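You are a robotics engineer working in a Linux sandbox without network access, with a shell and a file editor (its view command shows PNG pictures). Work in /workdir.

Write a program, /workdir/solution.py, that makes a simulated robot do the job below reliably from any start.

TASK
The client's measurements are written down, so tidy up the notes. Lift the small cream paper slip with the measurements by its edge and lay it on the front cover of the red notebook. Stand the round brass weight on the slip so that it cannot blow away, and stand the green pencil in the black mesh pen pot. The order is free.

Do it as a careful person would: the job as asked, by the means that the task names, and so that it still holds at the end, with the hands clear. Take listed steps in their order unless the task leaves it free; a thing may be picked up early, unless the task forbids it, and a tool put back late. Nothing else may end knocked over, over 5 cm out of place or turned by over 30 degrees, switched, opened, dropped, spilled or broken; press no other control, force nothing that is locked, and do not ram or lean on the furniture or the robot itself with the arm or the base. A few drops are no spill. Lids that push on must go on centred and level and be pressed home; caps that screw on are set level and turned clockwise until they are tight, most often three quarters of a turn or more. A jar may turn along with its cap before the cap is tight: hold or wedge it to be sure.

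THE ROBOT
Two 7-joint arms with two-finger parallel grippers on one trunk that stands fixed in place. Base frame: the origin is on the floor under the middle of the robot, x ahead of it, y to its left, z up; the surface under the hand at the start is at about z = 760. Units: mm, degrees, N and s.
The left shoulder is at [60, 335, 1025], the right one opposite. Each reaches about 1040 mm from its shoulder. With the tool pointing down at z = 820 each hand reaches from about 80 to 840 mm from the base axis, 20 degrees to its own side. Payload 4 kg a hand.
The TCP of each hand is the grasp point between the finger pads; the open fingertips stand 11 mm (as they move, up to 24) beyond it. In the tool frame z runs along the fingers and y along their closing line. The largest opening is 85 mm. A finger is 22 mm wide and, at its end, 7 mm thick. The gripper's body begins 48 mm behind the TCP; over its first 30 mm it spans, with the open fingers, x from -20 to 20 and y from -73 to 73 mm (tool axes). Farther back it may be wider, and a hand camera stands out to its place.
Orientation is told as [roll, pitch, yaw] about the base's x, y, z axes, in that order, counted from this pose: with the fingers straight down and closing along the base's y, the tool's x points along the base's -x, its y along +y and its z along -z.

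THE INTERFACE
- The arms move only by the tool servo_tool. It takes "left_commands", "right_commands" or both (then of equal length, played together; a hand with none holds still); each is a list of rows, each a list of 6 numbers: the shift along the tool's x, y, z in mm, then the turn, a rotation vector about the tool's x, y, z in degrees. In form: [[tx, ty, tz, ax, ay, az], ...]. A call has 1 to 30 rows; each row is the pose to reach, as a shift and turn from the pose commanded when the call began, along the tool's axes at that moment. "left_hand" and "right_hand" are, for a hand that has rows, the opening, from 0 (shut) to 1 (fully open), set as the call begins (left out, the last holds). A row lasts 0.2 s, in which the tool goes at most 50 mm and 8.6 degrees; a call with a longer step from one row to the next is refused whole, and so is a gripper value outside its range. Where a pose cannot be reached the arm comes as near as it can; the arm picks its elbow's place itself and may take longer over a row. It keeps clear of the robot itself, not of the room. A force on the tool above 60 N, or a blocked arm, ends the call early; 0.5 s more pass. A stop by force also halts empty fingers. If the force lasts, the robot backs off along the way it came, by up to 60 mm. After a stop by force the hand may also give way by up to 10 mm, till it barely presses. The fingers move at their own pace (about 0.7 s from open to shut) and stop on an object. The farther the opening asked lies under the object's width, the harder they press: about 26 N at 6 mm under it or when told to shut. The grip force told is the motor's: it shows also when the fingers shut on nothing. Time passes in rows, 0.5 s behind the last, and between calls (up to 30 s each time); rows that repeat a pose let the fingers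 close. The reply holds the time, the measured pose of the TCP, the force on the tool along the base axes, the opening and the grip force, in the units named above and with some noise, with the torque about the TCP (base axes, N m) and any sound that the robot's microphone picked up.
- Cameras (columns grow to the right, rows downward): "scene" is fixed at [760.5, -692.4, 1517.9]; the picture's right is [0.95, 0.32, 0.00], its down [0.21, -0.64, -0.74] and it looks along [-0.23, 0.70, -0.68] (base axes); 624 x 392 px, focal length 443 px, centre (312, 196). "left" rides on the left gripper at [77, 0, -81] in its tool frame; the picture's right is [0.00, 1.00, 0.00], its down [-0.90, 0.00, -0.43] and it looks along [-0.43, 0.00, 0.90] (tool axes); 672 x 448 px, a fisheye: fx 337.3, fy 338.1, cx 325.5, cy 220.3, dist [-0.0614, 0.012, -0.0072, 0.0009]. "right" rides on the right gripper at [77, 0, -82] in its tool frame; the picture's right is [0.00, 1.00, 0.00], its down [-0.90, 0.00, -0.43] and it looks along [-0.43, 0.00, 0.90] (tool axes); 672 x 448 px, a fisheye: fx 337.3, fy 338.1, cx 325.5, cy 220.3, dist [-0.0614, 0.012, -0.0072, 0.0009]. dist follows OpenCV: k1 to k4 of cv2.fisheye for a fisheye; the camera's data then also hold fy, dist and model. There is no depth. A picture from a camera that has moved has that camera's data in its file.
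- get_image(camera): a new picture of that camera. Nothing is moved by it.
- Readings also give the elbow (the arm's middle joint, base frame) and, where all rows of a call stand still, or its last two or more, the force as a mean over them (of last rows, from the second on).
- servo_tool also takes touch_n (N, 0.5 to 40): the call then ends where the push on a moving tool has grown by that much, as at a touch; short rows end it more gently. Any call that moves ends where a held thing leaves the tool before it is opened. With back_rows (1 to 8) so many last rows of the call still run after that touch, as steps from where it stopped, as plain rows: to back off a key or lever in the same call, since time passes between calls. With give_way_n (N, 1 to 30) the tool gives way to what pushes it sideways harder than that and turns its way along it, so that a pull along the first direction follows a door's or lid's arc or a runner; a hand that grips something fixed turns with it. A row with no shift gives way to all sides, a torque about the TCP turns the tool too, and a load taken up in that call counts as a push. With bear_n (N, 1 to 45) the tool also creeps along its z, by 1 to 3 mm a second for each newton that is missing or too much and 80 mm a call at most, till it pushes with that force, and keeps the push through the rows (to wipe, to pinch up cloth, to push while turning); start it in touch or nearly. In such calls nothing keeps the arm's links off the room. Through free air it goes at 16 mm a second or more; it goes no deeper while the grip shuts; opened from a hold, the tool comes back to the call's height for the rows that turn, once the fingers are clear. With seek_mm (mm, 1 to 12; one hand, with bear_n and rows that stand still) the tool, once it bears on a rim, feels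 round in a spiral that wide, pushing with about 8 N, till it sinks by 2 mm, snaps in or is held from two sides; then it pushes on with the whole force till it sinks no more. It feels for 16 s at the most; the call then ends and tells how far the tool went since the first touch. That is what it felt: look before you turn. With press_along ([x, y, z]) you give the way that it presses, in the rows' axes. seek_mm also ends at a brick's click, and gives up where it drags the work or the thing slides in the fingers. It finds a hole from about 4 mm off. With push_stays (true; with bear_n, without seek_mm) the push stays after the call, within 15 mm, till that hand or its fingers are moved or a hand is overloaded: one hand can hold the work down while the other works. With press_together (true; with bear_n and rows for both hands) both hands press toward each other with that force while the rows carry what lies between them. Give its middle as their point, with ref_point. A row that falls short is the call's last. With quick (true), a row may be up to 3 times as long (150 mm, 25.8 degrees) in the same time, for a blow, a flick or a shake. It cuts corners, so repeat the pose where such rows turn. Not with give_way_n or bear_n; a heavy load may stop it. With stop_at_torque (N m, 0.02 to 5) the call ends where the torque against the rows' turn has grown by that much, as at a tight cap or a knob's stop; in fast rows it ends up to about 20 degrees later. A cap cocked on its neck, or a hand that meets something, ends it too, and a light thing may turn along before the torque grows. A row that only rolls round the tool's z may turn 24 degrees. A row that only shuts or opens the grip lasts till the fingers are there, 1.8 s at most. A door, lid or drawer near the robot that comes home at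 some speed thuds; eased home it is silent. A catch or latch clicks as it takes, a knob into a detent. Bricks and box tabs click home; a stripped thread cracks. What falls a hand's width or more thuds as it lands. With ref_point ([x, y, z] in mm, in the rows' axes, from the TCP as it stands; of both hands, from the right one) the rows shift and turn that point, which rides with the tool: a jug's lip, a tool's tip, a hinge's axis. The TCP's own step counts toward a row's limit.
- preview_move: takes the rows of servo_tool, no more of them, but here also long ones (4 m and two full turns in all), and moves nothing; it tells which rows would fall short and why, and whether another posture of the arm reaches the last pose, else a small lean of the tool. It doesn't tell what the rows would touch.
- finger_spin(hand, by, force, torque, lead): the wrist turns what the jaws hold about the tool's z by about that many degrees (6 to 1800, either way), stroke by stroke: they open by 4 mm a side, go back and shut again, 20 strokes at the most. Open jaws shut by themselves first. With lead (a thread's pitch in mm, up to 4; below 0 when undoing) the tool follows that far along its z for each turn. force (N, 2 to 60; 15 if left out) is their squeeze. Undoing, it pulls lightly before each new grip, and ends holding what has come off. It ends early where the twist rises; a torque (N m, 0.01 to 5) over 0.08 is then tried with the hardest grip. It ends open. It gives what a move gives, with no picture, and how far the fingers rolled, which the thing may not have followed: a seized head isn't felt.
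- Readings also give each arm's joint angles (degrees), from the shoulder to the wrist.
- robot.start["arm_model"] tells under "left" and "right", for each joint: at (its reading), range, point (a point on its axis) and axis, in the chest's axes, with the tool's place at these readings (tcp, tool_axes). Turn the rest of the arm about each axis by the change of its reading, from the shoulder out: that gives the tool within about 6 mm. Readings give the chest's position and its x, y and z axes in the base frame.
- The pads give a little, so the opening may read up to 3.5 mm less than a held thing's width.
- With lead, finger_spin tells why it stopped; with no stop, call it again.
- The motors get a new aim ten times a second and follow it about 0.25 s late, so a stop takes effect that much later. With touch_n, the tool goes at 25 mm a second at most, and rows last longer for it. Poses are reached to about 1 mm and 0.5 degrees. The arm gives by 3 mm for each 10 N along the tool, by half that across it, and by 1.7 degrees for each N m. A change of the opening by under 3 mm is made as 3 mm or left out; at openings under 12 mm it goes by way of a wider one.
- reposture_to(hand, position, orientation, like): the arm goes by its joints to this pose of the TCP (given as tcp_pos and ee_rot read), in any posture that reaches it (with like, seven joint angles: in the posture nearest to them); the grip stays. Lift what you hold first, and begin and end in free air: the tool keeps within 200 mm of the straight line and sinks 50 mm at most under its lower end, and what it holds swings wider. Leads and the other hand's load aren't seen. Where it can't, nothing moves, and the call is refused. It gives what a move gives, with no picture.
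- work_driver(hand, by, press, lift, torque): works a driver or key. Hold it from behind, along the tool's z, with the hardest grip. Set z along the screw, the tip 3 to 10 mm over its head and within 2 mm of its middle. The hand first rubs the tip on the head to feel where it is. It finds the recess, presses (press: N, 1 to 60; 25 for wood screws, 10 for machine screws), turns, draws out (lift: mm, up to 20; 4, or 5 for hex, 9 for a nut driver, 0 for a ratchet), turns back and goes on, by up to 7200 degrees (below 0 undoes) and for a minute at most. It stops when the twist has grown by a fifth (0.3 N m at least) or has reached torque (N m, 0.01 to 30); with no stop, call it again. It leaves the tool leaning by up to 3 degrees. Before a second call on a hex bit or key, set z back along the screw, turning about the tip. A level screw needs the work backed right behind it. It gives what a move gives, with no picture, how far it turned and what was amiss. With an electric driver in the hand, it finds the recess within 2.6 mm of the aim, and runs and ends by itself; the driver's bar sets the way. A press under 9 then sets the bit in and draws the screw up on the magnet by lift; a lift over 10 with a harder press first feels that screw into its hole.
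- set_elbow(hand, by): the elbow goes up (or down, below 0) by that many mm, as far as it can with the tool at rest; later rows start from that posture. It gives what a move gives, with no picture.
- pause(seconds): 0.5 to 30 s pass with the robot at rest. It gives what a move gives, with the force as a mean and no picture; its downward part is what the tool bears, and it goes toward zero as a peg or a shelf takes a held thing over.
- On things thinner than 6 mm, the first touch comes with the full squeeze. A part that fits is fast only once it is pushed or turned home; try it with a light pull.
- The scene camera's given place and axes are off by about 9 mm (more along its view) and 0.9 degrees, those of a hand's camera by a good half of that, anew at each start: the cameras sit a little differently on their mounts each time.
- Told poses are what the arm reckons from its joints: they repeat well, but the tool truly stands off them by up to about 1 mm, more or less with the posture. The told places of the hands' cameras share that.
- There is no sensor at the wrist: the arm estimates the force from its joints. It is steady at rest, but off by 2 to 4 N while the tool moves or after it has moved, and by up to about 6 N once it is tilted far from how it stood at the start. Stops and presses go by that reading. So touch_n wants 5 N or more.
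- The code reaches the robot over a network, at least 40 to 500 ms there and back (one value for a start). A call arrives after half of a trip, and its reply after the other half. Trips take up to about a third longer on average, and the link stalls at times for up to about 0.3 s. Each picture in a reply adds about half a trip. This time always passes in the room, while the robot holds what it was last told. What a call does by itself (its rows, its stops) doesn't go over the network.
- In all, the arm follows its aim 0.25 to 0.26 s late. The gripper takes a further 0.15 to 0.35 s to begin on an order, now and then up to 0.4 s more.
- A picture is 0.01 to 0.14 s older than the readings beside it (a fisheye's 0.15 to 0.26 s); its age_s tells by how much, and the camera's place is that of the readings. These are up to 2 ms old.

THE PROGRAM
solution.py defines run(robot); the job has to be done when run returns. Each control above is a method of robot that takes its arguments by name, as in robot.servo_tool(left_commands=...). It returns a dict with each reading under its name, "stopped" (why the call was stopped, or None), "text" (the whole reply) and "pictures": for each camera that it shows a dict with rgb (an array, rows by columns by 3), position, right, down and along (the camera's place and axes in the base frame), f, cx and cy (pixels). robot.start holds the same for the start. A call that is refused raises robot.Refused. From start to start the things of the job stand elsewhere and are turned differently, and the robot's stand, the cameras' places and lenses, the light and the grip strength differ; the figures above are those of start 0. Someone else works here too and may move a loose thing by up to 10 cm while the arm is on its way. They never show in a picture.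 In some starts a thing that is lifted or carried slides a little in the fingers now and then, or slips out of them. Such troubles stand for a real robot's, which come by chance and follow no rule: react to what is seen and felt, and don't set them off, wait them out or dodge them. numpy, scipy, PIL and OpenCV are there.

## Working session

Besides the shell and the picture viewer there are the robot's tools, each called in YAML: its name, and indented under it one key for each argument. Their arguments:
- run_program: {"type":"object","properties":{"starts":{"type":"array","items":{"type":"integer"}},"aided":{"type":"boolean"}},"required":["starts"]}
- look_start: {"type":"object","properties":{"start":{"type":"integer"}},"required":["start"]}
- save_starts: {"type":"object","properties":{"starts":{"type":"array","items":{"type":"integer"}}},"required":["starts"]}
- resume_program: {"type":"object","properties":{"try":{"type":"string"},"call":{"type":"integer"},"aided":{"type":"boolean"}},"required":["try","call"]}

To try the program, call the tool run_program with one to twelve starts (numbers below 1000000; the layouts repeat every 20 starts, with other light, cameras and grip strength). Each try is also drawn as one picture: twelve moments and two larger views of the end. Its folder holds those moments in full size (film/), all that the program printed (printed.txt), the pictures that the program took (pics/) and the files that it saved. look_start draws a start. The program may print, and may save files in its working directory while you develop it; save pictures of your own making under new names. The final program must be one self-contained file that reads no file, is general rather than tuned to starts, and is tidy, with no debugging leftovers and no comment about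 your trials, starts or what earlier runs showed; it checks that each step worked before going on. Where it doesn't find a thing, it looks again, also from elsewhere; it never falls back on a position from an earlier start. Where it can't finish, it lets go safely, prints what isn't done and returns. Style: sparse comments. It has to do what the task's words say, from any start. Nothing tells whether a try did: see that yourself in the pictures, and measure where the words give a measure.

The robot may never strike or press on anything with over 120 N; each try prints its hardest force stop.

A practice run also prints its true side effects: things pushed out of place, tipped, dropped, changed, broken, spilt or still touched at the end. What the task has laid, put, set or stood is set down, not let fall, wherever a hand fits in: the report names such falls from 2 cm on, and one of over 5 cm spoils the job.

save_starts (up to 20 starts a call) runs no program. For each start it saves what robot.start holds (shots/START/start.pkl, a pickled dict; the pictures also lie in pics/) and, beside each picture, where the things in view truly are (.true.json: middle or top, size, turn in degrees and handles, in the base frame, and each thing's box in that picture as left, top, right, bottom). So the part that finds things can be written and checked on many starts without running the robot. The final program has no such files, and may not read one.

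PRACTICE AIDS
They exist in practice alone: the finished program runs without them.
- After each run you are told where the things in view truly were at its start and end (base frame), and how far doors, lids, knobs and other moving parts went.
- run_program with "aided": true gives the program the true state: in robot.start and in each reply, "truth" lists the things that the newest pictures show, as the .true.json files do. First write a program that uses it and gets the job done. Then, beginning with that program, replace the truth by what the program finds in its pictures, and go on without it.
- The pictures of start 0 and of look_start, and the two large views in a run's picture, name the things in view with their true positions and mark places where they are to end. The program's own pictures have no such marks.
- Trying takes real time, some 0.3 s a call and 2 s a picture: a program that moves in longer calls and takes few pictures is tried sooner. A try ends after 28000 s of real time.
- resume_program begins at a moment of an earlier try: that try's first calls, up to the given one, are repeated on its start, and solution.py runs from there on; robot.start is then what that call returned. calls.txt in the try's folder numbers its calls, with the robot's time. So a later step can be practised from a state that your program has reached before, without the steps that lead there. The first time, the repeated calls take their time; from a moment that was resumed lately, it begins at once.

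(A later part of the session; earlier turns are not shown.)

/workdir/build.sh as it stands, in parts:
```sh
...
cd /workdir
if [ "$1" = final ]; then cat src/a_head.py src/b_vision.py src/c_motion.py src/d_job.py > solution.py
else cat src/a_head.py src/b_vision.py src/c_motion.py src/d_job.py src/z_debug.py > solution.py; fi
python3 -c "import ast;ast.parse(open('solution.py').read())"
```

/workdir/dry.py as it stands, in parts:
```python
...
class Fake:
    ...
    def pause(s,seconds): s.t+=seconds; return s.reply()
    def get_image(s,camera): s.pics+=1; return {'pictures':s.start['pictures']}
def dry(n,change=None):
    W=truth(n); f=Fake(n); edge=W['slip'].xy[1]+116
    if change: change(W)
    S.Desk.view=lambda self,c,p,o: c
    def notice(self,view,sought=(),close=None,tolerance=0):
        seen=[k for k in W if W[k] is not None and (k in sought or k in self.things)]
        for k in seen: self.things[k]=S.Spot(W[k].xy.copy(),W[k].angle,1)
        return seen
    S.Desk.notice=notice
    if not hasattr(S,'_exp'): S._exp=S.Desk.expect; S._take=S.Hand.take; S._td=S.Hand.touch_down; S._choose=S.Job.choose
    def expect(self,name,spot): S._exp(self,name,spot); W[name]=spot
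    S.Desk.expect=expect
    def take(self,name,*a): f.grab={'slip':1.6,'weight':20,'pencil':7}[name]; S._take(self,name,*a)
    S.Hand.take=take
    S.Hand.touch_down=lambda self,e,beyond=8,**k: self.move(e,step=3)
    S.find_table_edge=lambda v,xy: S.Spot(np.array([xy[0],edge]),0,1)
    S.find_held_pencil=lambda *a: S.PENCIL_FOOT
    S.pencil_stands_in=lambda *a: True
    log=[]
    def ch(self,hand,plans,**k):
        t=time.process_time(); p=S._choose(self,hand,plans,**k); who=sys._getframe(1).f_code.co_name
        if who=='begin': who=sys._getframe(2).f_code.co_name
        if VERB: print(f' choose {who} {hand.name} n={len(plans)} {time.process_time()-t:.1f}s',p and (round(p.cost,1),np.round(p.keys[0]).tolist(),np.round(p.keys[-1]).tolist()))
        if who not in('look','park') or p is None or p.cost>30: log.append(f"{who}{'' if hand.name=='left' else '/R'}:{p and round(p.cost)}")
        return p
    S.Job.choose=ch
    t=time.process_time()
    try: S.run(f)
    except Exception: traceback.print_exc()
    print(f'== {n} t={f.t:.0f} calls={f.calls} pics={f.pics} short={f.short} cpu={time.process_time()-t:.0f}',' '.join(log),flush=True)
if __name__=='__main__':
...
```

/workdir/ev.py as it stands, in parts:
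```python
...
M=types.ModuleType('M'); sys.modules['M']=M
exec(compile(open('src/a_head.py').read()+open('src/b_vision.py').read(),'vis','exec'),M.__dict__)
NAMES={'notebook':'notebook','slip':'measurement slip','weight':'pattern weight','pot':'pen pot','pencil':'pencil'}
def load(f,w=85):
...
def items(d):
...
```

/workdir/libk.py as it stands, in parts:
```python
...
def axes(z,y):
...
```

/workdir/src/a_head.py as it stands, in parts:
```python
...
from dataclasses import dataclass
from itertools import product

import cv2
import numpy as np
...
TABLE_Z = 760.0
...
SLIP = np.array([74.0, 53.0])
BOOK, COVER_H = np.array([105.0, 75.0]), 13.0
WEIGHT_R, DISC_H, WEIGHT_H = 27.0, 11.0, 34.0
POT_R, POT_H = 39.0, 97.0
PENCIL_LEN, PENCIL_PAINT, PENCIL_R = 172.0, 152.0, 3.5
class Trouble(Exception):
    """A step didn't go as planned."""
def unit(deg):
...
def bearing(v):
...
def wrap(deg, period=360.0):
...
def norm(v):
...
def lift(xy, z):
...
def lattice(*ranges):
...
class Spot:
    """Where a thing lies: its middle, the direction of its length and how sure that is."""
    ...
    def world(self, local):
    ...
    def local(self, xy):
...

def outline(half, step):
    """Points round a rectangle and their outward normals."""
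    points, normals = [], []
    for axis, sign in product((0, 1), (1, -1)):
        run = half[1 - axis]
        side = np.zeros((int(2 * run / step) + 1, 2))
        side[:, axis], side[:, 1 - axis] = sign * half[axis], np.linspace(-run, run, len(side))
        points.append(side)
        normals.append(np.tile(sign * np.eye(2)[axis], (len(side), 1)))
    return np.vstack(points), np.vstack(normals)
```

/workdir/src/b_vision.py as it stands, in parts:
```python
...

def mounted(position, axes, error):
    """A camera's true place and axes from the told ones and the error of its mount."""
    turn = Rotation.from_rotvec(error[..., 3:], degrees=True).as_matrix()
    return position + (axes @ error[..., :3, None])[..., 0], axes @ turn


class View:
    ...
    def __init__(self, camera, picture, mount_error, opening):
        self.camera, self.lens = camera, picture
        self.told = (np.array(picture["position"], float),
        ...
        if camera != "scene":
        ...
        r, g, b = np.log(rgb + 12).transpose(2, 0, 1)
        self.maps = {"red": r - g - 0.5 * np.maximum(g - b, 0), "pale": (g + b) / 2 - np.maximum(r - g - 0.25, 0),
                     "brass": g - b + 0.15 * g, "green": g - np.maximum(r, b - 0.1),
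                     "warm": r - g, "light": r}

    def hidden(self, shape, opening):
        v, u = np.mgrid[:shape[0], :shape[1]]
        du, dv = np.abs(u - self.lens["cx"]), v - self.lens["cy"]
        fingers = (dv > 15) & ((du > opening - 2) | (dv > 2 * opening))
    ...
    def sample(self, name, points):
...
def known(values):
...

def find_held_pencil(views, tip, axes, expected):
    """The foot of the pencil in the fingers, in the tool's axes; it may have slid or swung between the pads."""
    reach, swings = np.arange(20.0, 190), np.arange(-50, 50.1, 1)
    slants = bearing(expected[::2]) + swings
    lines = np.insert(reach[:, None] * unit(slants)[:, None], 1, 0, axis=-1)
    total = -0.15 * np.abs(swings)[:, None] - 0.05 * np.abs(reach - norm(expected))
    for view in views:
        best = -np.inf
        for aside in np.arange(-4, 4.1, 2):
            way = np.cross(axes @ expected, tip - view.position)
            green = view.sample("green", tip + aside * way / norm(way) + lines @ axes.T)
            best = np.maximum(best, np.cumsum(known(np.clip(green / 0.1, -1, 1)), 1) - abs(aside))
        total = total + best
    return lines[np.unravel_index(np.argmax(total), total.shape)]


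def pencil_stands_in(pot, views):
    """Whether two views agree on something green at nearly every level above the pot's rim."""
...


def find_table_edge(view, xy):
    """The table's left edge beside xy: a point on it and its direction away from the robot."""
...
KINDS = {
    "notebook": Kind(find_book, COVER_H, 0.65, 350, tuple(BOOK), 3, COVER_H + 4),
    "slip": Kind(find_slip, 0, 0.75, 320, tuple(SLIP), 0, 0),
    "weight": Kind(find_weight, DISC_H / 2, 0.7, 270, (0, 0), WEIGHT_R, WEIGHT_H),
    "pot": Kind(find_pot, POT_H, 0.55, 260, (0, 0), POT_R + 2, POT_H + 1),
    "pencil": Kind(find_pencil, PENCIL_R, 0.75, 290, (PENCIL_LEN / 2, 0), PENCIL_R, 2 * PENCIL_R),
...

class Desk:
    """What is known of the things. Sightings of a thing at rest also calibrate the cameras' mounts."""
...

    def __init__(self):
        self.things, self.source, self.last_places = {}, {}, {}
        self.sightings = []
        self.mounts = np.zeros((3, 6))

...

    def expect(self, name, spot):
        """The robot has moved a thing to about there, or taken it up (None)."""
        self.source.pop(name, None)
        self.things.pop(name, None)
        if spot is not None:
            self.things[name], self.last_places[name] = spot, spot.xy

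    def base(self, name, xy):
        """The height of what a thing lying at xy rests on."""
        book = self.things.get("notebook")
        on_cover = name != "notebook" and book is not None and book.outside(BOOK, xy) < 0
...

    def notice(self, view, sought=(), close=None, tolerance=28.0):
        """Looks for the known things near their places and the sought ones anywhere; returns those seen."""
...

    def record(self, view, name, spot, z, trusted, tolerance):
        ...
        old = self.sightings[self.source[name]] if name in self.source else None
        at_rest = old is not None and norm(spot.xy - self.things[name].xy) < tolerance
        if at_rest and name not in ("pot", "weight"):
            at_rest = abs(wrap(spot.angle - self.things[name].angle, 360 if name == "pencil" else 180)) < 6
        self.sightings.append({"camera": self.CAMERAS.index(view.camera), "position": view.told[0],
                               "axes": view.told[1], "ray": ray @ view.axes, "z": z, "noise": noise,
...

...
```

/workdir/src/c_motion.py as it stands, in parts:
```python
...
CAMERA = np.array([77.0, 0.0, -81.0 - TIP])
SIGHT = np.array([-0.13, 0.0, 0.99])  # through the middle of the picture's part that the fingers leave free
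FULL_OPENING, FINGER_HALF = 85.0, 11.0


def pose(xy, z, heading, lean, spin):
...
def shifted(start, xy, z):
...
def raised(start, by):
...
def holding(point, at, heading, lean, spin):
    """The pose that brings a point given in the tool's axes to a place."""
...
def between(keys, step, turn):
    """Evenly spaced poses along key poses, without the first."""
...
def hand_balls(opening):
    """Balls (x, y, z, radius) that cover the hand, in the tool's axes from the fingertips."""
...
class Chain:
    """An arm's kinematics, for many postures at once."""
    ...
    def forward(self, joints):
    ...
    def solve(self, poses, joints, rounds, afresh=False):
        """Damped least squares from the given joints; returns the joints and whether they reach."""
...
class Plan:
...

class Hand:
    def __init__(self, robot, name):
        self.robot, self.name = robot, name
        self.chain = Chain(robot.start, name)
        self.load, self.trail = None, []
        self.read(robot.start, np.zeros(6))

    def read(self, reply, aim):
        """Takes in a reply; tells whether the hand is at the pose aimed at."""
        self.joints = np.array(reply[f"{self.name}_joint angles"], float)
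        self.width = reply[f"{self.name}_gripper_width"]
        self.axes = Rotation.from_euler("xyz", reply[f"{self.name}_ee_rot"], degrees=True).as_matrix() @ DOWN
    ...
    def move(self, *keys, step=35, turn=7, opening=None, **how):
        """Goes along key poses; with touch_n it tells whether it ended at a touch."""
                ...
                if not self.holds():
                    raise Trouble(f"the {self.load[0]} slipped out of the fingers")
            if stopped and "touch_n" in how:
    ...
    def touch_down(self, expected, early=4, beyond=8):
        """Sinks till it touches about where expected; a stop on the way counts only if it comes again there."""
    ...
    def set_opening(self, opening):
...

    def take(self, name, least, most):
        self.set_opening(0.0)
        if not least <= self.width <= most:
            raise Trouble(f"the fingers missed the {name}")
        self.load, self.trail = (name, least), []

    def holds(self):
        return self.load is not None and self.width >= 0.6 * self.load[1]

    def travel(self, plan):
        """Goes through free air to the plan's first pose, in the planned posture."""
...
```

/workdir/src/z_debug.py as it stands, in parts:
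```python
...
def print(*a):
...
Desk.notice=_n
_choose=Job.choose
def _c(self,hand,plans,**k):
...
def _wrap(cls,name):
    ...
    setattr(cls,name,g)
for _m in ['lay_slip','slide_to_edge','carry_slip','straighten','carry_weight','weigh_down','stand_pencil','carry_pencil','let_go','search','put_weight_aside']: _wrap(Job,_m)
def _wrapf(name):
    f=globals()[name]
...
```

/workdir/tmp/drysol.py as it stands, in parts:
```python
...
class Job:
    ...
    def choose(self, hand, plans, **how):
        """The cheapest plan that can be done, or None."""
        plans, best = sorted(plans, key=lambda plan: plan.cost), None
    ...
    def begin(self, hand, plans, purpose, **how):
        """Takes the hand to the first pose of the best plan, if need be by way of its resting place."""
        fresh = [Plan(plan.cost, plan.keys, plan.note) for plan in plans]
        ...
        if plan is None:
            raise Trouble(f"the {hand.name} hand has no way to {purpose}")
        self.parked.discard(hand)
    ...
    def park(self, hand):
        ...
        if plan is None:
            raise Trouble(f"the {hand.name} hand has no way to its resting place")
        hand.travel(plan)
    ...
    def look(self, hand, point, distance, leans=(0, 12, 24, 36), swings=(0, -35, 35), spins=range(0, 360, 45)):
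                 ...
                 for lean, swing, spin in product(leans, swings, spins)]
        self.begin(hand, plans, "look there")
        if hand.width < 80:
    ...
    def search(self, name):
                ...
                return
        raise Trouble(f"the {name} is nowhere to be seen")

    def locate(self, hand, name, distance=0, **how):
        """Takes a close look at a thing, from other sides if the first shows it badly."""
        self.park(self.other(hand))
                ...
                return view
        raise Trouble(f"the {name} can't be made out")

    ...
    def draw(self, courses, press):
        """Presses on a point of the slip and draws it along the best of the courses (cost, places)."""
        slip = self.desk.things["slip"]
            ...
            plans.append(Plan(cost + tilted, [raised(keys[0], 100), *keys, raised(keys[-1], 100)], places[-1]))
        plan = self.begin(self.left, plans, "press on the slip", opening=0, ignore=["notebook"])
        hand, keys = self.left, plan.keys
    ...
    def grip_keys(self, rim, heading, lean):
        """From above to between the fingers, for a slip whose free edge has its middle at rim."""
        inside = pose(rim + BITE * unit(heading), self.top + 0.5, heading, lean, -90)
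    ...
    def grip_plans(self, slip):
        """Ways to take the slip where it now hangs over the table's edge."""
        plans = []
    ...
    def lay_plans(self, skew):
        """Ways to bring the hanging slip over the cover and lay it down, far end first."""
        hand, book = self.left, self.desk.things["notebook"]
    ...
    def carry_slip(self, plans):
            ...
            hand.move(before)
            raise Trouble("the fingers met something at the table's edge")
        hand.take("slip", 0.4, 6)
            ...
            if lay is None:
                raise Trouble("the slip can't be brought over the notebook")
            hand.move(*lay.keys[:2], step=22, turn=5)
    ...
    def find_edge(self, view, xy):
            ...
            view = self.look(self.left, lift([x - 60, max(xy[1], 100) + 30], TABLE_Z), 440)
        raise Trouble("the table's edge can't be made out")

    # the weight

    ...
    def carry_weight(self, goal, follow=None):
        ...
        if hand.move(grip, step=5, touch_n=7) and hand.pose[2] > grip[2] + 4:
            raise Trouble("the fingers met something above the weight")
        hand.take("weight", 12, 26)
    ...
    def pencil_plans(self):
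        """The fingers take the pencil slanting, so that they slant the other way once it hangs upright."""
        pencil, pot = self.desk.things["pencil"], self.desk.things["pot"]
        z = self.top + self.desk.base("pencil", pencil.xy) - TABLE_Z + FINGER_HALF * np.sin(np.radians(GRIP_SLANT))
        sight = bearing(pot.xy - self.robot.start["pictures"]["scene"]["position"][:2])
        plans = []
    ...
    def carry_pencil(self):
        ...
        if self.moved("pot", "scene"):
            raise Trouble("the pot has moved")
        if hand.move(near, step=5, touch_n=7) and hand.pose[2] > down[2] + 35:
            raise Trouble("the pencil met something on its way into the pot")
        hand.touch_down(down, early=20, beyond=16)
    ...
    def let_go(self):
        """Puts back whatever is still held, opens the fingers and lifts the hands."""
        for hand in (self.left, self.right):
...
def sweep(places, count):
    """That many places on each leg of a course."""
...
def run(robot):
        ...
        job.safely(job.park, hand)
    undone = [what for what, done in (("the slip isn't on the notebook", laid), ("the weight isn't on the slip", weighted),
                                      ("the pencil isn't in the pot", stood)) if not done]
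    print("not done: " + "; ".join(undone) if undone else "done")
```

```bash
cd /workdir && cp -r src tmp/src_v1 && python3 - <<'EOF'
p='src/a_head.py'; s=open(p).read()
s=s.replace("POT_R, POT_H = 39.0, 97.0","POT_R, POT_H = 41.5, 97.0")
s=s.replace('''def outline(half, step):''','''def sweep(course, count):
    """That many places on each leg of a course, without its start."""
    return [Spot(a.xy + part * (b.xy - a.xy), a.angle + part * (b.angle - a.angle))
            for a, b in zip(course[:-1], course[1:]) for part in np.arange(1, count + 1) / count]


def outline(half, step):''')
open(p,'w').write(s)

p='src/b_vision.py'; s=open(p).read()
s=s.replace('''        self.maps = {"red": r - g - 0.5 * np.maximum(g - b, 0), "pale": (g + b) / 2 - np.maximum(r - g - 0.25, 0),
                     "brass": g - b + 0.15 * g, "green": g - np.maximum(r, b - 0.1),
                     "warm": r - g, "light": r}
''','''        self.maps = {"red": r - g - 0.5 * np.maximum(g - b, 0),
                     "pale": (g + b) / 2 - np.maximum(r - g - 0.25, 0),
                     "brass": g - b + 0.15 * g,
                     "green": g - np.maximum(r, b - 0.1),
                     "warm": r - g,
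                     "light": r}
''')
a=s.index("def find_held_pencil("); b=s.index("def pencil_stands_in(")
s=s[:a]+'''def find_held_pencil(views, tip, axes, expected):
    """Where the held pencil's paint ends, in the tool's axes; it may have slid or swung between the pads."""
    reach, swings = np.arange(20.0, 190), np.arange(-50, 50.1, 1)
    lines = np.insert(reach[:, None] * unit(bearing(expected[::2]) + swings)[:, None], 1, 0, axis=-1)
    total = -0.15 * np.abs(swings)[:, None] - 0.05 * np.abs(reach - norm(expected))
    for view in views:
        way, best = np.cross(axes @ expected, tip - view.position), 0
        for aside in np.arange(-4, 4.1, 2):
            green = view.sample("green", tip + aside * way / norm(way) + lines @ axes.T)
            best = np.maximum(best, np.cumsum(known(np.clip(green / 0.1, -1, 1)), 1) - abs(aside))
        total = total + best
    return lines[np.unravel_index(np.argmax(total), total.shape)]


'''+s[b:]
s=s.replace('''(0, 0), POT_R + 2, POT_H + 1),''','''(0, 0), POT_R, POT_H + 1),''')
s=s.replace('''        self.sightings = []
''','''        self.edge, self.pot_filled = None, False
        self.sightings = []
''')
s=s.replace('''    def expect(self, name, spot):
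        """The robot has moved a thing to about there, or taken it up (None)."""
        self.source.pop(name, None)
        self.things.pop(name, None)
        if spot is not None:
            self.things[name], self.last_places[name] = spot, spot.xy
''','''    def expect(self, name, spot):
        """A thing has come to lie about there."""
        self.source.pop(name, None)
        self.things[name], self.last_places[name] = spot, spot.xy

    def forget(self, name, near):
        self.source.pop(name, None)
        self.things.pop(name, None)
        self.last_places[name] = near
''')
s=s.replace('''    def notice(self, view,''','''    def distance(self, name, xy, z):
        """How far points in the room are from a thing."""
        gap, top = self.gap(name, xy), self.base(name, self.things[name].xy) + KINDS[name].height
        if name == "pot" and self.pot_filled:
            gap, top = gap - 35, TABLE_Z + PENCIL_LEN + 5
        return np.hypot(np.maximum(gap, 0), np.maximum(z - top, 0))

    def notice(self, view,''')
open(p,'w').write(s)

p='src/c_motion.py'; s=open(p).read()
s=s.replace('''class Hand:
    def __init__(self, robot, name):
        self.robot, self.name = robot, name
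        self.chain = Chain(robot.start, name)
        self.load, self.trail = None, []
''','''class Hand:
    def __init__(self, robot, name):
        self.robot, self.name = robot, name
        self.chain = Chain(robot.start, name)
        self.side = np.sign(self.chain.shoulder[1])
        self.load, self.trail = None, []
''')
s=s.replace('''        """Takes in a reply; tells whether the hand is at the pose aimed at."""
''','''        """Takes in a reply; tells whether the hand is at the pose aimed at."""
        self.parked = False
''')
s=s.replace("the {self.load[0]} slipped","the {self.load} slipped")
s=s.replace('''    def take(self, name, least, most):
        self.set_opening(0.0)
        if not least <= self.width <= most:
            raise Trouble(f"the fingers missed the {name}")
        self.load, self.trail = (name, least), []

    def holds(self):
        return self.load is not None and self.width >= 0.6 * self.load[1]
''','''    def take(self, name):
        self.set_opening(0.0)
        if not GRIP_WIDTHS[name][0] <= self.width <= GRIP_WIDTHS[name][1]:
            raise Trouble(f"the fingers missed the {name}")
        self.load, self.trail = name, []

    def holds(self):
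        return self.load is not None and self.width >= 0.6 * GRIP_WIDTHS[self.load][0]
''')
s=s.replace('''FULL_OPENING, FINGER_HALF = 85.0, 11.0
''','''FULL_OPENING, FINGER_HALF = 85.0, 11.0
GRIP_WIDTHS = {"slip": (0.4, 6), "weight": (8, 26), "pencil": (2.5, 11)}
''')
s=s.replace('''    def travel(self, plan):''','''    def withdraw(self):
        """Frees the fingers and lifts the hand off the desk."""
        if self.pose[2] > TABLE_Z + 100:
            return
        if 0.3 < self.width < 30:
            self.set_opening(36)
        if self.pose[4] > 45:
            self.move(shifted(self.pose, -50 * unit(self.pose[3]), 0), step=10)
        self.move(raised(self.pose, TABLE_Z + 130 - self.pose[2]), step=15)

    def travel(self, plan):''')
open(p,'w').write(s.rstrip()+'\n')
EOF
cat > src/d_job.py <<'EOF'


# ---------------------------------------------------------------- planning and looking

class Bench:
    """The two hands over the desk: chooses their ways, takes the looks and recovers from trouble."""

    def __init__(self, robot):
        self.robot, self.desk = robot, Desk()
        self.hands = self.left, self.right = Hand(robot, "left"), Hand(robot, "right")

    def other(self, hand):
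        return self.right if hand is self.left else self.left

    def nearest_hands(self, *places):
        return sorted(self.hands, key=lambda hand: max(norm(xy - hand.chain.shoulder[:2]) for xy in places))

    def clearance(self, hand, joints, balls, ignore=()):
        """The least distance of each posture from the table, the things, the uprights and the other arm."""
        desk, other, count = self.desk, self.other(hand), len(balls)
        middles, radii = hand.chain.balls(joints, balls)
        xy, z = middles[..., :2], middles[..., 2]
        beside = np.maximum(desk.edge.local(xy)[..., 1], 0) if desk.edge else 0
        gaps = [(np.hypot(beside, np.maximum(z - TABLE_Z, 0)) - radii - 30)[:, count:]]
        gaps += [desk.distance(name, xy, z) - radii for name in desk.things if name not in ("slip", *ignore)]
        for upright in (np.zeros(2), self.left.chain.shoulder[:2], self.right.chain.shoulder[:2]):
            gaps.append((norm(xy - upright) - radii - 60)[:, :count])
        theirs, their_radii = other.chain.balls(other.joints[None], hand_balls(FULL_OPENING))
        gaps.append((norm(middles[:, :, None] - theirs[0]) - their_radii).min(2) - radii - 25)
        return np.min([gap.min(1) for gap in gaps], 0)

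    def approach(self, hand, poses):
        """Three postures for each pose, their costs, and the room on the free move to them."""
        chain = hand.chain
        seeds = [np.tile(hand.joints, (len(poses), 1)), chain.seeds(poses, -5), chain.seeds(poses, -35)]
        postures, reached = chain.solve(np.tile(poses, (3, 1)), np.vstack(seeds), 35, afresh=True)
        cost = np.where(reached, 0.08 * np.abs(postures - hand.joints).max(1), np.inf)
        cost += 0.3 * np.maximum(np.abs(postures[:, 2] + 15) - 25, 0) + 30 * (postures[:, 5] < 0)
        rooms = []
        for part in np.linspace(0, 0.9, 10):
            joints = hand.joints + part * (postures - hand.joints)
            height = chain.forward(joints)[0][:, 2] - TABLE_Z - 40
            rooms.append(np.minimum(self.clearance(hand, joints, hand_balls(FULL_OPENING)), height))
        return postures, cost, np.min(rooms, 0) + np.maximum(10 - rooms[0], 0)

    def feasible(self, hand, plans, opening=FULL_OPENING, ignore=(), load=(), onward=False):
        """The plans that can be done, with the costs of reach and room added.

        They begin with a free move to their first pose, or go onward from the present posture.
        """
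        count, keys = len(plans), np.array([plan.keys for plan in plans]).swapaxes(0, 1)
        if onward:
            first, cost, room = np.tile(hand.joints, (count, 1)), np.zeros(count), np.inf
            path = between([np.tile(hand.pose, (count, 1)), *keys], 40, 12)
        else:
            first, cost, room = self.approach(hand, keys[0])
            path = between(np.tile([keys[0], *keys], (1, 3, 1)), 40, 12)
        balls, joints, strain = np.vstack([hand_balls(opening), *load]), first, 0
        for poses in path:
            joints, reached = hand.chain.solve(poses, joints, 4)
            strain = np.maximum(strain, np.where(reached, hand.chain.strain(joints), np.inf))
            room = np.minimum(room, self.clearance(hand, joints, balls, ignore))
        cost += strain + np.where(room < 2, np.inf, 1.5 * np.maximum(25 - room, 0))
        best = np.arange(count) + count * cost.reshape(-1, count).argmin(0)
        return [Plan(plan.cost + cost[i], plan.keys, plan.note, first[i])
                for plan, i in zip(plans, best) if cost[i] < np.inf]

    def choose(self, hand, plans, **how):
        """The cheapest plan that can be done, or None."""
        plans, found = sorted(plans, key=lambda plan: plan.cost), []
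        for start in range(0, len(plans), 48):
            if any(plan.cost < plans[start].cost + 10 for plan in found):
                break
            found += self.feasible(hand, plans[start:start + 48], **how)
        return min(found, key=lambda plan: plan.cost, default=None)

    def begin(self, hand, plans, purpose, **how):
        """Takes the hand to the first pose of the best plan, if need be by way of its resting place."""
        self.park(self.other(hand))
        plan = self.choose(hand, plans, **how)
        if plan is None:
            self.park(hand)
            plan = self.choose(hand, plans, **how)
        if plan is None:
            raise Trouble(f"the {hand.name} hand has no way to {purpose}")
        hand.travel(plan)
        return plan

    def park(self, hand):
        if hand.parked:
            return
        side = hand.side
        plans = [Plan(0, [pose((430, side * 390), 1110, -side * 35, 20, side * spin)]) for spin in (0, 40, 100)]
        plan = self.choose(hand, plans)
        if plan is None:
            hand.move(raised(hand.pose, max(40, TABLE_Z + 240 - hand.pose[2])))
            plan = self.choose(hand, plans)
        if plan is None:
            raise Trouble(f"the {hand.name} hand has no way to its resting place")
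        hand.travel(plan)
        hand.parked = True

    def picture(self, camera):
        opening = {"left": self.left.width, "right": self.right.width}.get(camera)
        return self.desk.view(camera, self.robot.get_image(camera=camera)["pictures"][camera], opening)

    def look(self, hand, point, distance, leans=(0, 12, 24, 36), swings=(0, -35, 35), spins=range(0, 360, 45)):
        radial = bearing(point - hand.chain.shoulder)
        plans = [Plan(0.6 * (lean - leans[0]) + 0.05 * abs(swing - swings[0]),
                      [holding(CAMERA + distance * SIGHT, point, radial + swing, lean, spin)])
                 for lean, swing, spin in product(leans, swings, spins)]
        self.begin(hand, plans, "look there")
        if hand.width < FULL_OPENING - 5:
            hand.set_opening(FULL_OPENING)
        else:
            self.robot.pause(seconds=0.5)
        return self.picture(hand.name)

    def search(self, name, glance=True):
        """Looks for a thing over the whole desk: from where the cameras are, then from one place after another."""
        for camera in ("scene", "right", "left") if glance else ():
            if name in self.desk.notice(self.picture(camera), sought=[name]):
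                return
        places = [(640, 130), (380, 130), (380, -200), (660, -200), (800, -50)]
        if name in self.desk.last_places:
            last = self.desk.last_places[name]
            places = [last, *sorted(places, key=lambda xy: norm(xy - last))]
        for xy in places:
            view = self.look(self.nearest_hands(xy)[0], lift(xy, TABLE_Z), 430)
            if name in self.desk.notice(view, sought=[name]):
                return
        raise Trouble(f"the {name} is nowhere to be seen")

    def spot(self, name):
        if name not in self.desk.things:
            self.search(name)
        return self.desk.things[name]

    def locate(self, hand, name, distance=0, **how):
        """Takes a close look at a thing, from other sides if the first shows it badly."""
        desk, kind = self.desk, KINDS[name]
        sides = [{"leans": (22, 32, 12), "swings": (way * 70, way * 40, way * 100)} for way in (1, -1)]
        for attempt, side in enumerate([how, *sides, {}]):
            guess = self.spot(name).xy
            view = self.look(hand, lift(guess, desk.base(name, guess) + kind.level),
                             max(distance, kind.distance), **side)
            seen = desk.notice(view, close=name)
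            if name not in seen:
                self.search(name, glance=attempt == 0)
            elif desk.things[name].score > 0.85 or norm(desk.things[name].xy - guess) < 30:
                return view, seen
        raise Trouble(f"the {name} can't be made out")

    def hand_for(self, names, plans_of, **how):
        """The nearer hand that has a plan, after it has had a close look at the things."""
        for hand in self.nearest_hands(*[self.spot(name).xy for name in names]):
            for name in names:
                self.locate(hand, name)
            if self.choose(hand, plans_of(hand), **how):
                return hand
        raise Trouble(f"neither hand can carry the {names[-1]}")

    def moved(self, name, *cameras):
        """Whether a fresh picture shows a thing away from where it was."""
        before = self.desk.things[name]
        for camera in cameras:
            if name in self.desk.notice(self.picture(camera)):
                break
        return not alike(name, before, self.desk.things[name], 10)

    def survey(self):
        for camera in Desk.CAMERAS:
            view = self.desk.view(camera, self.robot.start["pictures"][camera], FULL_OPENING)
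            self.desk.notice(view, sought=KINDS, tolerance=60)
        for name in KINDS:
            self.spot(name)

    def calibrate(self, hand):
        """Two looks at the notebook, with the hand turned half round between them, show how its camera sits."""
        for spin in (215, 45):
            self.locate(hand, "notebook", swings=(0,), spins=hand.side * (spin + np.array([-15, 0, 15])))

    def let_go(self):
        """Puts back whatever is still held, opens the fingers and lifts the hands."""
        for hand in self.hands:
            if hand.load:
                name, way_back, hand.load = hand.load, hand.trail[::-1] if hand.holds() else [], None
                self.desk.forget(name, (way_back or [hand.pose])[-1][:2])
                hand.move(hand.pose, *way_back, step=25)
            hand.withdraw()

    def attempt(self, action, *args):
        """Does something; after a trouble it frees the hands and returns None."""
        try:
            return action(*args)
        except (Trouble, self.robot.Refused) as trouble:
            print(f"trouble: {trouble}")
        try:
            self.let_go()
        except (Trouble, self.robot.Refused) as trouble:
            print(f"trouble while letting go: {trouble}")
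        return None

    def keep_at(self, step, tries):
        """Repeats a step, which either finds its part of the job done or acts once."""
        return any(self.attempt(step, self) for _ in range(tries))


# ---------------------------------------------------------------- the slip

PRESS_N = 6.0
OVERHANG, BITE = 45.0, 24.0  # how much of the slip lies past the table's edge, and between the fingers
SLIP_HANG = 118.0  # how far it hangs below the fingertips
SLIP_OPENING = 36.0


def find_edge(bench, view, xy):
    for x in (xy[0], 520, 680):
        edge = find_table_edge(view, np.array([x, xy[1]]))
        if edge.score > 0.65:
            return edge
        view = bench.look(bench.left, lift([x - 60, max(xy[1], 100) + 30], TABLE_Z), 440)
    raise Trouble("the table's edge can't be made out")


def draw_slip(bench, courses, press):
    """Presses on a point of the slip and draws it along the best of the courses (cost, places)."""
    hand, slip = bench.left, bench.desk.things["slip"]
    xy = slip.world(press)
    radial = bearing(xy - hand.chain.shoulder[:2])
    plans = []
    for (cost, places), lean, spin in product(courses, (0, 14, 26), (0, 90, 180, 270)):
        corner, lean_cost = (4, 0.3) if spin % 180 else (FINGER_HALF, 1.2)
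        z = bench.desk.base("slip", xy) + corner * np.sin(np.radians(lean))
        heading = radial - (slip.angle + places[-1].angle) / 2
        keys = [pose(place.world(press), z, heading + place.angle, lean, spin) for place in (slip, *places)]
        plans.append(Plan(cost + lean_cost * lean, [raised(keys[0], 100), *keys, raised(keys[-1], 100)], places[-1]))
    plan = bench.begin(hand, plans, "press on the slip", opening=0, ignore=["notebook"])
    _, down, *course, clear = plan.keys
    hand.set_opening(0.0)
    hand.move(raised(down, 14), step=20)
    hand.touch_down(down)
    felt = hand.pose[2] - down[2]
    bench.desk.expect("slip", plan.note)
    hand.move(*(raised(key, felt) for key in course), step=7, turn=3.5, bear_n=PRESS_N)
    hand.move(raised(hand.pose, 15), step=8)
    hand.move(clear)


def edge_grip_keys(rim, heading, lean):
    """From above to between the fingers, for a slip whose free edge has its middle at rim."""
    inside = pose(rim + BITE * unit(heading), TABLE_Z + 0.5, heading, lean, -90)
    before = pose(rim - 28 * unit(heading), TABLE_Z - 2, heading, lean, -90)
    return [raised(before, 130), before, inside]


def edge_grip_plans(slip, edge):
    """Ways to take the slip where it hangs over the table's edge; the note is its skew in the fingers."""
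    plans = []
    for inward in (slip.angle, slip.angle + 180):
        rim = slip.xy - SLIP[0] * unit(inward)
        if abs(wrap(inward - edge.angle + 90)) < 42 and edge.local(rim)[1] > OVERHANG - 9:
            plans += [Plan(abs(skew) + 84 - lean, edge_grip_keys(rim, wrap(inward + skew), lean), -skew)
                      for skew, lean in product((0, 8, -8, 15, 22), (84, 78))]
    return plans


def courses_to_edge(bench):
    """Courses (cost, places) round the other things that leave a short side over the edge, within reach."""
    desk, slip, edge = bench.desk, bench.desk.things["slip"], bench.desk.edge
    goals = []
    for along, slant in product(np.arange(-300, 201, 25), (10, 20, 30)):
        rim, inward = edge.world([along, OVERHANG]), edge.angle - 90 + slant
        end = Spot(rim + SLIP[0] * unit(inward), slip.angle + wrap(inward - slip.angle, 180))
        if rim[0] > 440:
            goals.append(Plan(0.2 * abs(slant - 20), edge_grip_keys(rim, inward, 84), end))
    detours = [xy for xy in slip.xy + lattice(*[np.arange(-150, 151, 50.0)] * 2).reshape(-1, 2)
               if edge.local(xy)[1] < -50 and xy[0] > 330]
    courses = []
    for goal in bench.feasible(bench.left, goals, opening=SLIP_OPENING):
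        end, turn = goal.note, goal.note.angle - slip.angle
        for via, part in product([(slip.xy + end.xy) / 2, *detours], (0.5, 0, 1)):
            cost = goal.cost + 0.1 * (norm(via - slip.xy) + norm(end.xy - via) + abs(turn)) + 2 * abs(part - 0.5)
            courses.append((cost, [slip, Spot(via, slip.angle + part * turn), end]))
    border, free = outline(SLIP, 9)[0], []
    for cost, course in sorted(courses, key=itemgetter(0)):
        if len(free) == 4 and cost > free[-1][0]:
            break
        swept = np.array([spot.world(border) for spot in (slip, *sweep(course, 8))])
        gaps = np.array([desk.gap(name, swept).min(1) for name in desk.things if name != "slip"])
        if np.all(gaps.min(1) > np.minimum(4, gaps[:, 0] - 0.5)):
            cost += np.maximum(15 - gaps, 0).mean(1).sum()
            free = sorted([*free, (cost, sweep(course, 3))], key=itemgetter(0))[:4]
    return free


def slide_to_edge(bench):
    desk, slip = bench.desk, bench.desk.things["slip"]
    courses = courses_to_edge(bench)
    if courses:
        inner = [np.sign(unit(places[-1].angle) @ unit(desk.edge.angle - 90)) for _, places in courses]
        draw_slip(bench, [c for c, side in zip(courses, inner) if side == inner[0]], [14 * inner[0], 0])
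    elif desk.gap("slip", bench.spot("weight").xy) < 150:
        put_weight_aside(bench)
    else:
        raise Trouble(f"the slip at {slip.xy.round()} has no free way to the table's edge")


def lay_plans(hand, book, skew):
    """Ways to bring the hanging slip over the cover and lay it down, far end first."""
    cover, plans = TABLE_Z + COVER_H, []
    for heading, lean in product(np.arange(-250, -39, 6.0), (50, 43)):
        way, askew = unit(heading), abs(wrap(heading + skew - book.angle, 180))
        tip = book.xy - SLIP[0] * unit(heading + skew) + BITE * way
        trailing = pose(tip + 85 * way, cover + SLIP_HANG, heading, lean, -90)
        down = pose(tip, cover + 8 * np.sin(np.radians(lean)), heading, lean, -90)
        over, away = raised(trailing, 37), shifted(down, -38 * way, 12)
        cost = 0.6 * askew + 12 * (askew > 11) + 0.04 * abs(heading + 110) + 50 - lean
        for moved, turned in ((0.5, 0.5), (0.9, 0.4), (0.3, 0.6)):
            via = hand.pose + (over - hand.pose) * np.repeat([moved, turned], 3)
            keys = [via, over, trailing, raised(down, 14), down, away, raised(away, 90)]
            plans.append(Plan(cost + abs(moved - 0.5), keys, Spot(book.xy, heading + skew)))
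    return plans


def carry_slip(bench, plans):
    hand, desk = bench.left, bench.desk
    plan = bench.begin(hand, plans, "take the slip", opening=SLIP_OPENING)
    _, before, inside = plan.keys
    hand.move(before, opening=SLIP_OPENING, step=25)
    if hand.move(inside, step=5, touch_n=8):
        raise Trouble("the fingers met something at the table's edge")
    hand.take("slip")
    desk.forget("slip", inside[:2])
    rise = ((3, 25, inside[4]), (22, 75, 70), (55, 120, 58), (85, SLIP_HANG + 50, 50))
    hand.move(*(pose(inside[:2] + ahead * unit(inside[3]), TABLE_Z + up, inside[3], lean, -90)
                for ahead, up, lean in rise), step=14, turn=4)
    bench.moved("notebook", "scene", "right")
    for _ in range(3):
        lay = bench.choose(hand, lay_plans(hand, desk.things["notebook"], plan.note),
                           opening=14, ignore=["notebook"], onward=True)
        if lay is None:
            raise Trouble("the slip can't be brought over the notebook")
        via, over, trailing, near, down, away, clear = lay.keys
        hand.move(via, over, step=22, turn=5)
        if not bench.moved("notebook", "scene"):
            break
    hand.move(trailing, near, step=11)
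    hand.touch_down(down)
    hand.load = None
    desk.expect("slip", lay.note)
    hand.move(*[raised(hand.pose, 7)] * 5, opening=13)
    hand.move(away, step=5)
    hand.move(clear)


def slip_on_cover(desk, margin):
    return desk.gap("notebook", desk.things["slip"].world(outline(SLIP, 50)[0])).max() < -margin


def lay_slip(bench):
    desk, hand = bench.desk, bench.left
    bench.spot("notebook")
    by_book = desk.gap("notebook", bench.spot("slip").xy) < 40
    view, seen = bench.locate(hand, "slip", KINDS["notebook"].distance * by_book)
    if by_book and "notebook" not in seen:
        bench.locate(hand, "notebook")
    slip, book = desk.things["slip"], desk.things["notebook"]
    weighted = desk.gap("slip", bench.spot("weight").xy) < 20
    if slip_on_cover(desk, 0 if weighted else 7):
        return True
    points = lattice(np.arange(-56, 57, 4.0), np.arange(-36, 37, 4.0)).reshape(-1, 2)
    backed = points[desk.gap("notebook", slip.world(points)) < -21]
    if weighted:
        put_weight_aside(bench)
    elif len(backed):
        straight = Spot(book.xy, slip.angle + wrap(book.angle - slip.angle, 180))
        draw_slip(bench, [(0, sweep([slip, straight], 6))], backed[np.argmin(norm(backed))])
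    else:
        desk.edge = desk.edge or find_edge(bench, view, slip.xy)
        plans = edge_grip_plans(slip, desk.edge)
        if bench.choose(hand, plans, opening=SLIP_OPENING):
            carry_slip(bench, plans)
        else:
            slide_to_edge(bench)
    return False


# ---------------------------------------------------------------- the weight

KNOB_Z, FINGERTIP_Z = 28.0, 16.0  # above what the weight stands on
CARRY_HEIGHT = 36.0
WEIGHT_OPENING = 55.0


def weight_plans(hand, desk, goal):
    """Ways to take the weight by its knob and carry it low, round the pot, to the goal."""
    start = desk.things["weight"].xy
    radial, aside = bearing(start - hand.chain.shoulder[:2]), unit(bearing(goal - start) + 90)
    start_z, end_z, carry_z = desk.base("weight", start), desk.base("weight", goal), TABLE_Z + CARRY_HEIGHT
    grips = [*product([0], range(-180, 180, 30), [0]), *product((10, 20, 28), (0, -30, 30), (0, 180))]
    plans = []
    for (lean, swing, spin), turn, detour in product(grips, (0, -35, 35, -70, 70), (0, -70, 70, -140, 140)):
        tip_z = FINGERTIP_Z + 9 * np.sin(np.radians(lean))
        knob = np.array([0, 0, (tip_z - KNOB_Z) / np.cos(np.radians(lean))])
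        stations = ((start, start_z + 85, 0), (start, start_z, 0), (start, carry_z, 0),
                    ((start + goal) / 2 + detour * aside, carry_z, turn / 2),
                    (goal, carry_z, turn), (goal, end_z, turn), (goal, end_z + 90, turn))
        keys = [holding(knob, lift(xy, z + KNOB_Z), radial + swing + turned, lean, spin) for xy, z, turned in stations]
        plans.append(Plan(0.6 * lean + 0.05 * abs(turn) + 0.1 * abs(detour), keys))
    return plans


def carry_weight(bench, goal, onto=None):
    """Stands the weight at a place, which follows the thing that it goes onto."""
    desk = bench.desk
    how = {"opening": WEIGHT_OPENING, "ignore": ["weight", "notebook", "pencil"], "load": [(0, 0, 5, WEIGHT_R)]}
    hand = bench.hand_for(["weight"], lambda hand: weight_plans(hand, desk, goal), **how)
    _, grip, up, via, over, down, clear = bench.begin(hand, weight_plans(hand, desk, goal), "the weight", **how).keys
    hand.move(raised(grip, 28), opening=WEIGHT_OPENING, step=15)
    desk.expect("weight", desk.things["weight"])
    if hand.move(grip, step=5, touch_n=7):
        if hand.pose[2] > grip[2] + 12:
            raise Trouble("the fingers met something above the weight")
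        hand.move(raised(hand.pose, 1.5))
    hand.take("weight")
    desk.forget("weight", grip[:2])
    hand.move(up, step=8)
    hand.move(via, over, step=20, turn=5)
    if onto and bench.moved(onto, "scene"):
        shift, goal = desk.things[onto].xy - goal, desk.things[onto].xy
        over, down, clear = (shifted(key, shift, 0) for key in (over, down, clear))
    hand.move(over, raised(down, 18), step=12)
    hand.touch_down(down, early=15, beyond=16)
    hand.load = None
    desk.expect("weight", Spot(goal))
    hand.set_opening(45)
    hand.move(raised(hand.pose, 30), clear, step=15)


def put_weight_aside(bench):
    desk = bench.desk
    places = lattice(np.arange(420, 760, 20.0), np.arange(-200, 100, 20.0)).reshape(-1, 2)
    room = np.min([desk.gap(name, places) for name in desk.things if name != "weight"], 0)
    carry_weight(bench, places[np.argmax(np.minimum(room, 160) - 0.1 * norm(places - desk.things["weight"].xy))])


def weigh_down(bench):
    desk, distance = bench.desk, KINDS["notebook"].distance
    bench.spot("slip")
    if desk.gap("slip", bench.spot("weight").xy) < 40:
        hand = bench.right if bench.left.parked and not bench.right.parked else bench.left
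        if "slip" not in bench.locate(hand, "weight", distance)[1]:
            bench.locate(hand, "slip", distance)
        if not slip_on_cover(desk, 0):
            lay_slip(bench)
            return False
        if desk.gap("slip", desk.things["weight"].xy) < -WEIGHT_R - 5:
            return True
    carry_weight(bench, desk.things["slip"].xy, onto="slip")
    return False


# ---------------------------------------------------------------- the pencil

PENCIL_GRIP = 128.0  # from its foot, the end that it will stand on
GRIP_SLANT, PENCIL_LEAN = 42.0, 8.0
PENCIL_LINE = np.insert(unit(GRIP_SLANT), 1, 0)  # toward the foot, in the tool's axes
PENCIL_OPENING = 30.0


def pot_keys(pot, foot, heading):
    """Short of the pot, over it, near and on its floor, and drawn back; the pencil ends leaning on the rim."""
    way, lean = unit(heading), 90 - PENCIL_LEAN - bearing(foot[::2])
    keys = [holding(foot, lift(pot.xy + ahead * way, TABLE_Z + up), heading, lean, 0)
            for ahead, up in ((-85, POT_H + 35), (0, POT_H + 28), (11, 22), (15, 4))]
    return [*keys, shifted(keys[-1], -50 * way, 25), shifted(keys[-1], -90 * way, 90)]


def pencil_plans(desk, scene_xy):
    """The fingers take the pencil slanting, so that they slant the other way once it hangs upright.

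    The note is the length of bare wood at the foot; the blunt end goes down wherever there is room for that.
    """
    pencil, pot = desk.things["pencil"], desk.things["pot"]
    z = desk.base("pencil", pencil.xy) + FINGER_HALF * np.sin(np.radians(GRIP_SLANT))
    plans = []
    for point_down, turn in product((0, 1), range(-180, 181, 15)):
        start = wrap(pencil.angle + 180 * point_down)
        grip = pose(pencil.xy + (PENCIL_GRIP - PENCIL_LEN / 2) * unit(start), z, start, -GRIP_SLANT, 0)
        up, keys = raised(grip, POT_H + 35), pot_keys(pot, PENCIL_GRIP * PENCIL_LINE, start + turn)
        via = up + (keys[0] - up) * [0.4, 0.4, 0.8, 0.5, 0.4, 0]
        end_on = abs(wrap(start + turn - bearing(pot.xy - scene_xy) - 90, 180))
        plans.append(Plan(0.03 * abs(turn) + 0.2 * end_on + 80 * point_down, [raised(grip, 85), grip, up, via, *keys],
                          (PENCIL_LEN - PENCIL_PAINT) * point_down))
    return plans


def aim_at_pot(bench, hand, heading, bare):
    """Looks at the hanging pencil and the pot until the hand stands short of it; returns the way in and out."""
    desk = bench.desk
    for _ in range(4):
        bench.robot.pause(seconds=0.5)
        own, scene = bench.picture(hand.name), bench.picture("scene")
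        if "pot" not in desk.notice(own, close="pot") + desk.notice(scene):
            desk.notice(scene, sought=["pot"])
        foot = find_held_pencil([own, scene], hand.tip, hand.axes, (PENCIL_GRIP - bare) * PENCIL_LINE)
        foot = foot * (1 + bare / norm(foot))
        if norm(foot) < POT_H + 12 or abs(bearing(foot[::2]) - GRIP_SLANT) > 25:
            raise Trouble("the pencil sits badly in the fingers")
        short, *keys = pot_keys(desk.things["pot"], foot, heading)
        if norm(short[:3] - hand.tip) < 25 and abs(short[4] - hand.pose[4]) < 8:
            return keys
        hand.move(raised(short, max(0, hand.pose[2] - short[2])), short, step=15, turn=4)
    raise Trouble("the pencil can't be lined up with the pot")


def carry_pencil(bench):
    desk, how = bench.desk, {"opening": PENCIL_OPENING, "ignore": ["pencil"]}
    scene_xy = np.array(bench.robot.start["pictures"]["scene"]["position"][:2])
    hand = bench.hand_for(["pot", "pencil"], lambda hand: pencil_plans(desk, scene_xy), **how)
    plan = bench.begin(hand, pencil_plans(desk, scene_xy), "the pencil", **how)
    _, grip, up, via, short = plan.keys[:5]
    hand.move(raised(grip, 14), opening=PENCIL_OPENING, step=15)
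    desk.expect("pencil", desk.things["pencil"])
    hand.touch_down(raised(grip, -0.8))
    hand.move(raised(hand.pose, 1.0))
    hand.take("pencil")
    desk.forget("pencil", grip[:2])
    hand.move(up, step=10)
    hand.move(via, short, step=20, turn=5)
    over, near, down, back, clear = aim_at_pot(bench, hand, short[3], plan.note)
    hand.move(over, step=15, turn=4)
    if bench.moved("pot", "scene"):
        raise Trouble("the pot has moved")
    desk.pot_filled = True
    if hand.move(near, step=5, touch_n=7) and hand.pose[2] > down[2] + 35:
        raise Trouble("the pencil met something on its way into the pot")
    hand.touch_down(down, early=20, beyond=16)
    hand.load = None
    hand.set_opening(PENCIL_OPENING)
    hand.move(back, step=10)
    hand.move(clear)


def pencil_in_pot(bench):
    desk = bench.desk
    views = [bench.picture(camera) for camera in Desk.CAMERAS]
    desk.notice(views[-1])
    if pencil_stands_in(bench.spot("pot"), views):
        return True
    hand = bench.nearest_hands(desk.things["pot"].xy)[0]
    views += [bench.locate(hand, "pot", 330, leans=(25, 35), swings=(way * 50, way * 30))[0] for way in (1, -1)]
    return pencil_stands_in(desk.things["pot"], views)


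def stand_pencil(bench):
    desk = bench.desk
    if "pencil" not in desk.things:
        desk.pot_filled = True
        if pencil_in_pot(bench):
            return True
    desk.pot_filled = False
    carry_pencil(bench)
    return False


# ---------------------------------------------------------------- the job

def disturbed(bench):
    """Whether a last picture shows the notebook, the slip or the weight away from their places."""
    desk = bench.desk
    before = {name: spot for name, spot in desk.things.items() if name in ("notebook", "slip", "weight")}
    desk.notice(bench.picture("scene"))
    return not all(alike(name, spot, desk.things[name], 10) for name, spot in before.items())


def run(robot):
    bench = Bench(robot)
    bench.attempt(bench.survey)
    for hand in (bench.right, bench.left):
        bench.attempt(bench.calibrate, hand)
    for _ in range(2):
        laid = bench.keep_at(lay_slip, 14)
        weighted = laid and bench.keep_at(weigh_down, 16)
        stood = bench.keep_at(stand_pencil, 10)
        for hand in bench.hands:
            bench.attempt(bench.park, hand)
        if weighted and stood and not disturbed(bench):
            break
    faults = [fault for fault, done in (("the slip isn't on the notebook", laid),
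                                        ("the weight isn't on the slip", weighted),
                                        ("the pencil isn't in the pot", stood)) if not done]
    print("not done: " + "; ".join(faults) if faults else "done")
EOF
python3 - <<'EOF'
p='src/a_head.py'; s=open(p).read()
s=s.replace("from itertools import product\n","from itertools import product\nfrom operator import itemgetter\n")
open(p,'w').write(s)
p='src/b_vision.py'; s=open(p).read()
s=s.replace('''        at_rest = old is not None and norm(spot.xy - self.things[name].xy) < tolerance
        if at_rest and name not in ("pot", "weight"):
            at_rest = abs(wrap(spot.angle - self.things[name].angle, 360 if name == "pencil" else 180)) < 6
''','''        at_rest = old is not None and alike(name, spot, self.things[name], tolerance)
''')
s=s.replace('''class Desk:''','''def alike(name, a, b, tolerance):
    """Whether two spots show a thing in the same place."""
    turned = 0 if name in ("pot", "weight") else wrap(a.angle - b.angle, 360 if name == "pencil" else 180)
    return norm(a.xy - b.xy) < tolerance and abs(turned) < 6


class Desk:''')
open(p,'w').write(s)

p='src/z_debug.py'; s=open(p).read()
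s=s.replace("Job.choose","Bench.choose")
s=s.replace("""for _m in ['lay_slip','slide_to_edge','carry_slip','straighten','carry_weight','weigh_down','stand_pencil','carry_pencil','let_go','search','put_weight_aside']: _wrap(Job,_m)
""","""for _m in ['let_go','search']: _wrap(Bench,_m)
def _wrapg(name):
    f=globals()[name]
    def g(*a,**k):
        print('>>',name); r=f(*a,**k)
        if r is not None and r: print('<<',name,r)
        return r
    globals()[name]=g
for _m in ['lay_slip','slide_to_edge','carry_slip','draw_slip','carry_weight','weigh_down','stand_pencil','carry_pencil','put_weight_aside','disturbed']: _wrapg(_m)
""")
open(p,'w').write(s)

p='dry.py'; s=open(p).read()
s=s.replace("S.Job.choose","S.Bench.choose")
s=s.replace("S._exp=S.Desk.expect;","S._exp=S.Desk.expect; S._forget=S.Desk.forget;")
s=s.replace("    S.Desk.expect=expect\n","""    S.Desk.expect=expect
    def forget(self,name,near): S._forget(self,name,near); W[name]=None
    S.Desk.forget=forget
""")
s=s.replace("lambda self,e,beyond=8,**k:","lambda self,e,**k:").replace("lambda *a: S.PENCIL_FOOT","lambda *a: a[3]")
s=s.replace("def dry(n,change=None):","def dry(n,change=None,tag=None):").replace("print(f'== {n} t=","print(f'== {tag or n} t=")
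s=s.replace("        if who not in('look','park')","        if who in('carry_weight','carry_pencil','lay_slip'): return p\n        if who not in('look','park')")
open(p,'w').write(s)
EOF
export OMP_NUM_THREADS=1; python3 dry.py 0 | cut -c1-300; (timeout 500 python3 dry.py -n $(seq 1 9) > tmp/d1.txt 2>&1 &  timeout 500 python3 dry.py -n $(seq 10 19) > tmp/d2.txt 2>&1; wait); cat tmp/d1.txt tmp/d2.txt | grep -v '^done' | cut -c1-300 | head -60
```

```text
done
== 0 t=178 calls=68 pics=21 short=0 cpu=5 draw_slip:23 carry_slip:5 carry_slip:7 hand_for/R:7 hand_for/R:8
== 1 t=173 calls=68 pics=21 short=0 cpu=4 draw_slip:20 carry_slip:5 carry_slip:1 hand_for/R:7 hand_for/R:19
== 2 t=180 calls=69 pics=21 short=0 cpu=4 draw_slip:20 carry_slip:5 carry_slip:26 hand_for/R:2 hand_for/R:8
== 3 t=170 calls=68 pics=21 short=0 cpu=4 draw_slip:27 carry_slip:5 carry_slip:3 hand_for/R:1 hand_for/R:9
== 4 t=180 calls=68 pics=21 short=0 cpu=4 draw_slip:22 carry_slip:5 carry_slip:1 hand_for/R:14 hand_for/R:12
== 5 t=171 calls=68 pics=21 short=0 cpu=3 draw_slip:23 carry_slip:5 carry_slip:2 hand_for:1 hand_for/R:14
== 6 t=199 calls=77 pics=22 short=0 cpu=5 draw_slip:26 carry_slip:5 carry_slip:27 draw_slip:2 hand_for:17 hand_for/R:7
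== 7 t=183 calls=69 pics=21 short=0 cpu=4 draw_slip:20 carry_slip:5 carry_slip:21 hand_for:1 hand_for/R:41
== 8 t=174 calls=68 pics=21 short=0 cpu=4 draw_slip:20 carry_slip:5 carry_slip:1 hand_for:1 hand_for/R:26
== 9 t=199 calls=77 pics=22 short=0 cpu=4 draw_slip:21 carry_slip:6 carry_slip:25 draw_slip:2 hand_for/R:1 hand_for/R:19
== 10 t=175 calls=68 pics=21 short=0 cpu=4 draw_slip:31 carry_slip:6 carry_slip:0 hand_for/R:2 hand_for/R:28
== 11 t=177 calls=68 pics=21 short=0 cpu=4 draw_slip:20 carry_slip:5 carry_slip:2 hand_for/R:1 hand_for/R:13
== 12 t=169 calls=68 pics=21 short=0 cpu=3 draw_slip:24 carry_slip:6 carry_slip:7 hand_for:1 hand_for/R:12
== 13 t=182 calls=69 pics=21 short=0 cpu=4 draw_slip:20 carry_slip:5 carry_slip:1 hand_for:1 hand_for/R:13
== 14 t=173 calls=68 pics=21 short=0 cpu=4 draw_slip:20 carry_slip:5 carry_slip:11 hand_for/R:1 hand_for/R:6
== 15 t=205 calls=77 pics=22 short=0 cpu=7 draw_slip:20 carry_slip:5 carry_slip:45 draw_slip:2 hand_for/R:15 hand_for/R:11
== 16 t=200 calls=77 pics=22 short=0 cpu=4 draw_slip:20 carry_slip:5 carry_slip:42 draw_slip:3 hand_for:1 hand_for/R:6
== 17 t=184 calls=68 pics=21 short=0 cpu=5 draw_slip:20 carry_slip:5 carry_slip:17 hand_for/R:15 hand_for/R:18
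== 18 t=194 calls=77 pics=22 short=0 cpu=6 draw_slip:24 carry_slip:6 carry_slip:39 draw_slip:2 hand_for/R:15 hand_for/R:13
== 19 t=190 calls=77 pics=22 short=0 cpu=4 draw_slip:27 carry_slip:5 carry_slip:30 draw_slip:2 hand_for:1 hand_for/R:10
```

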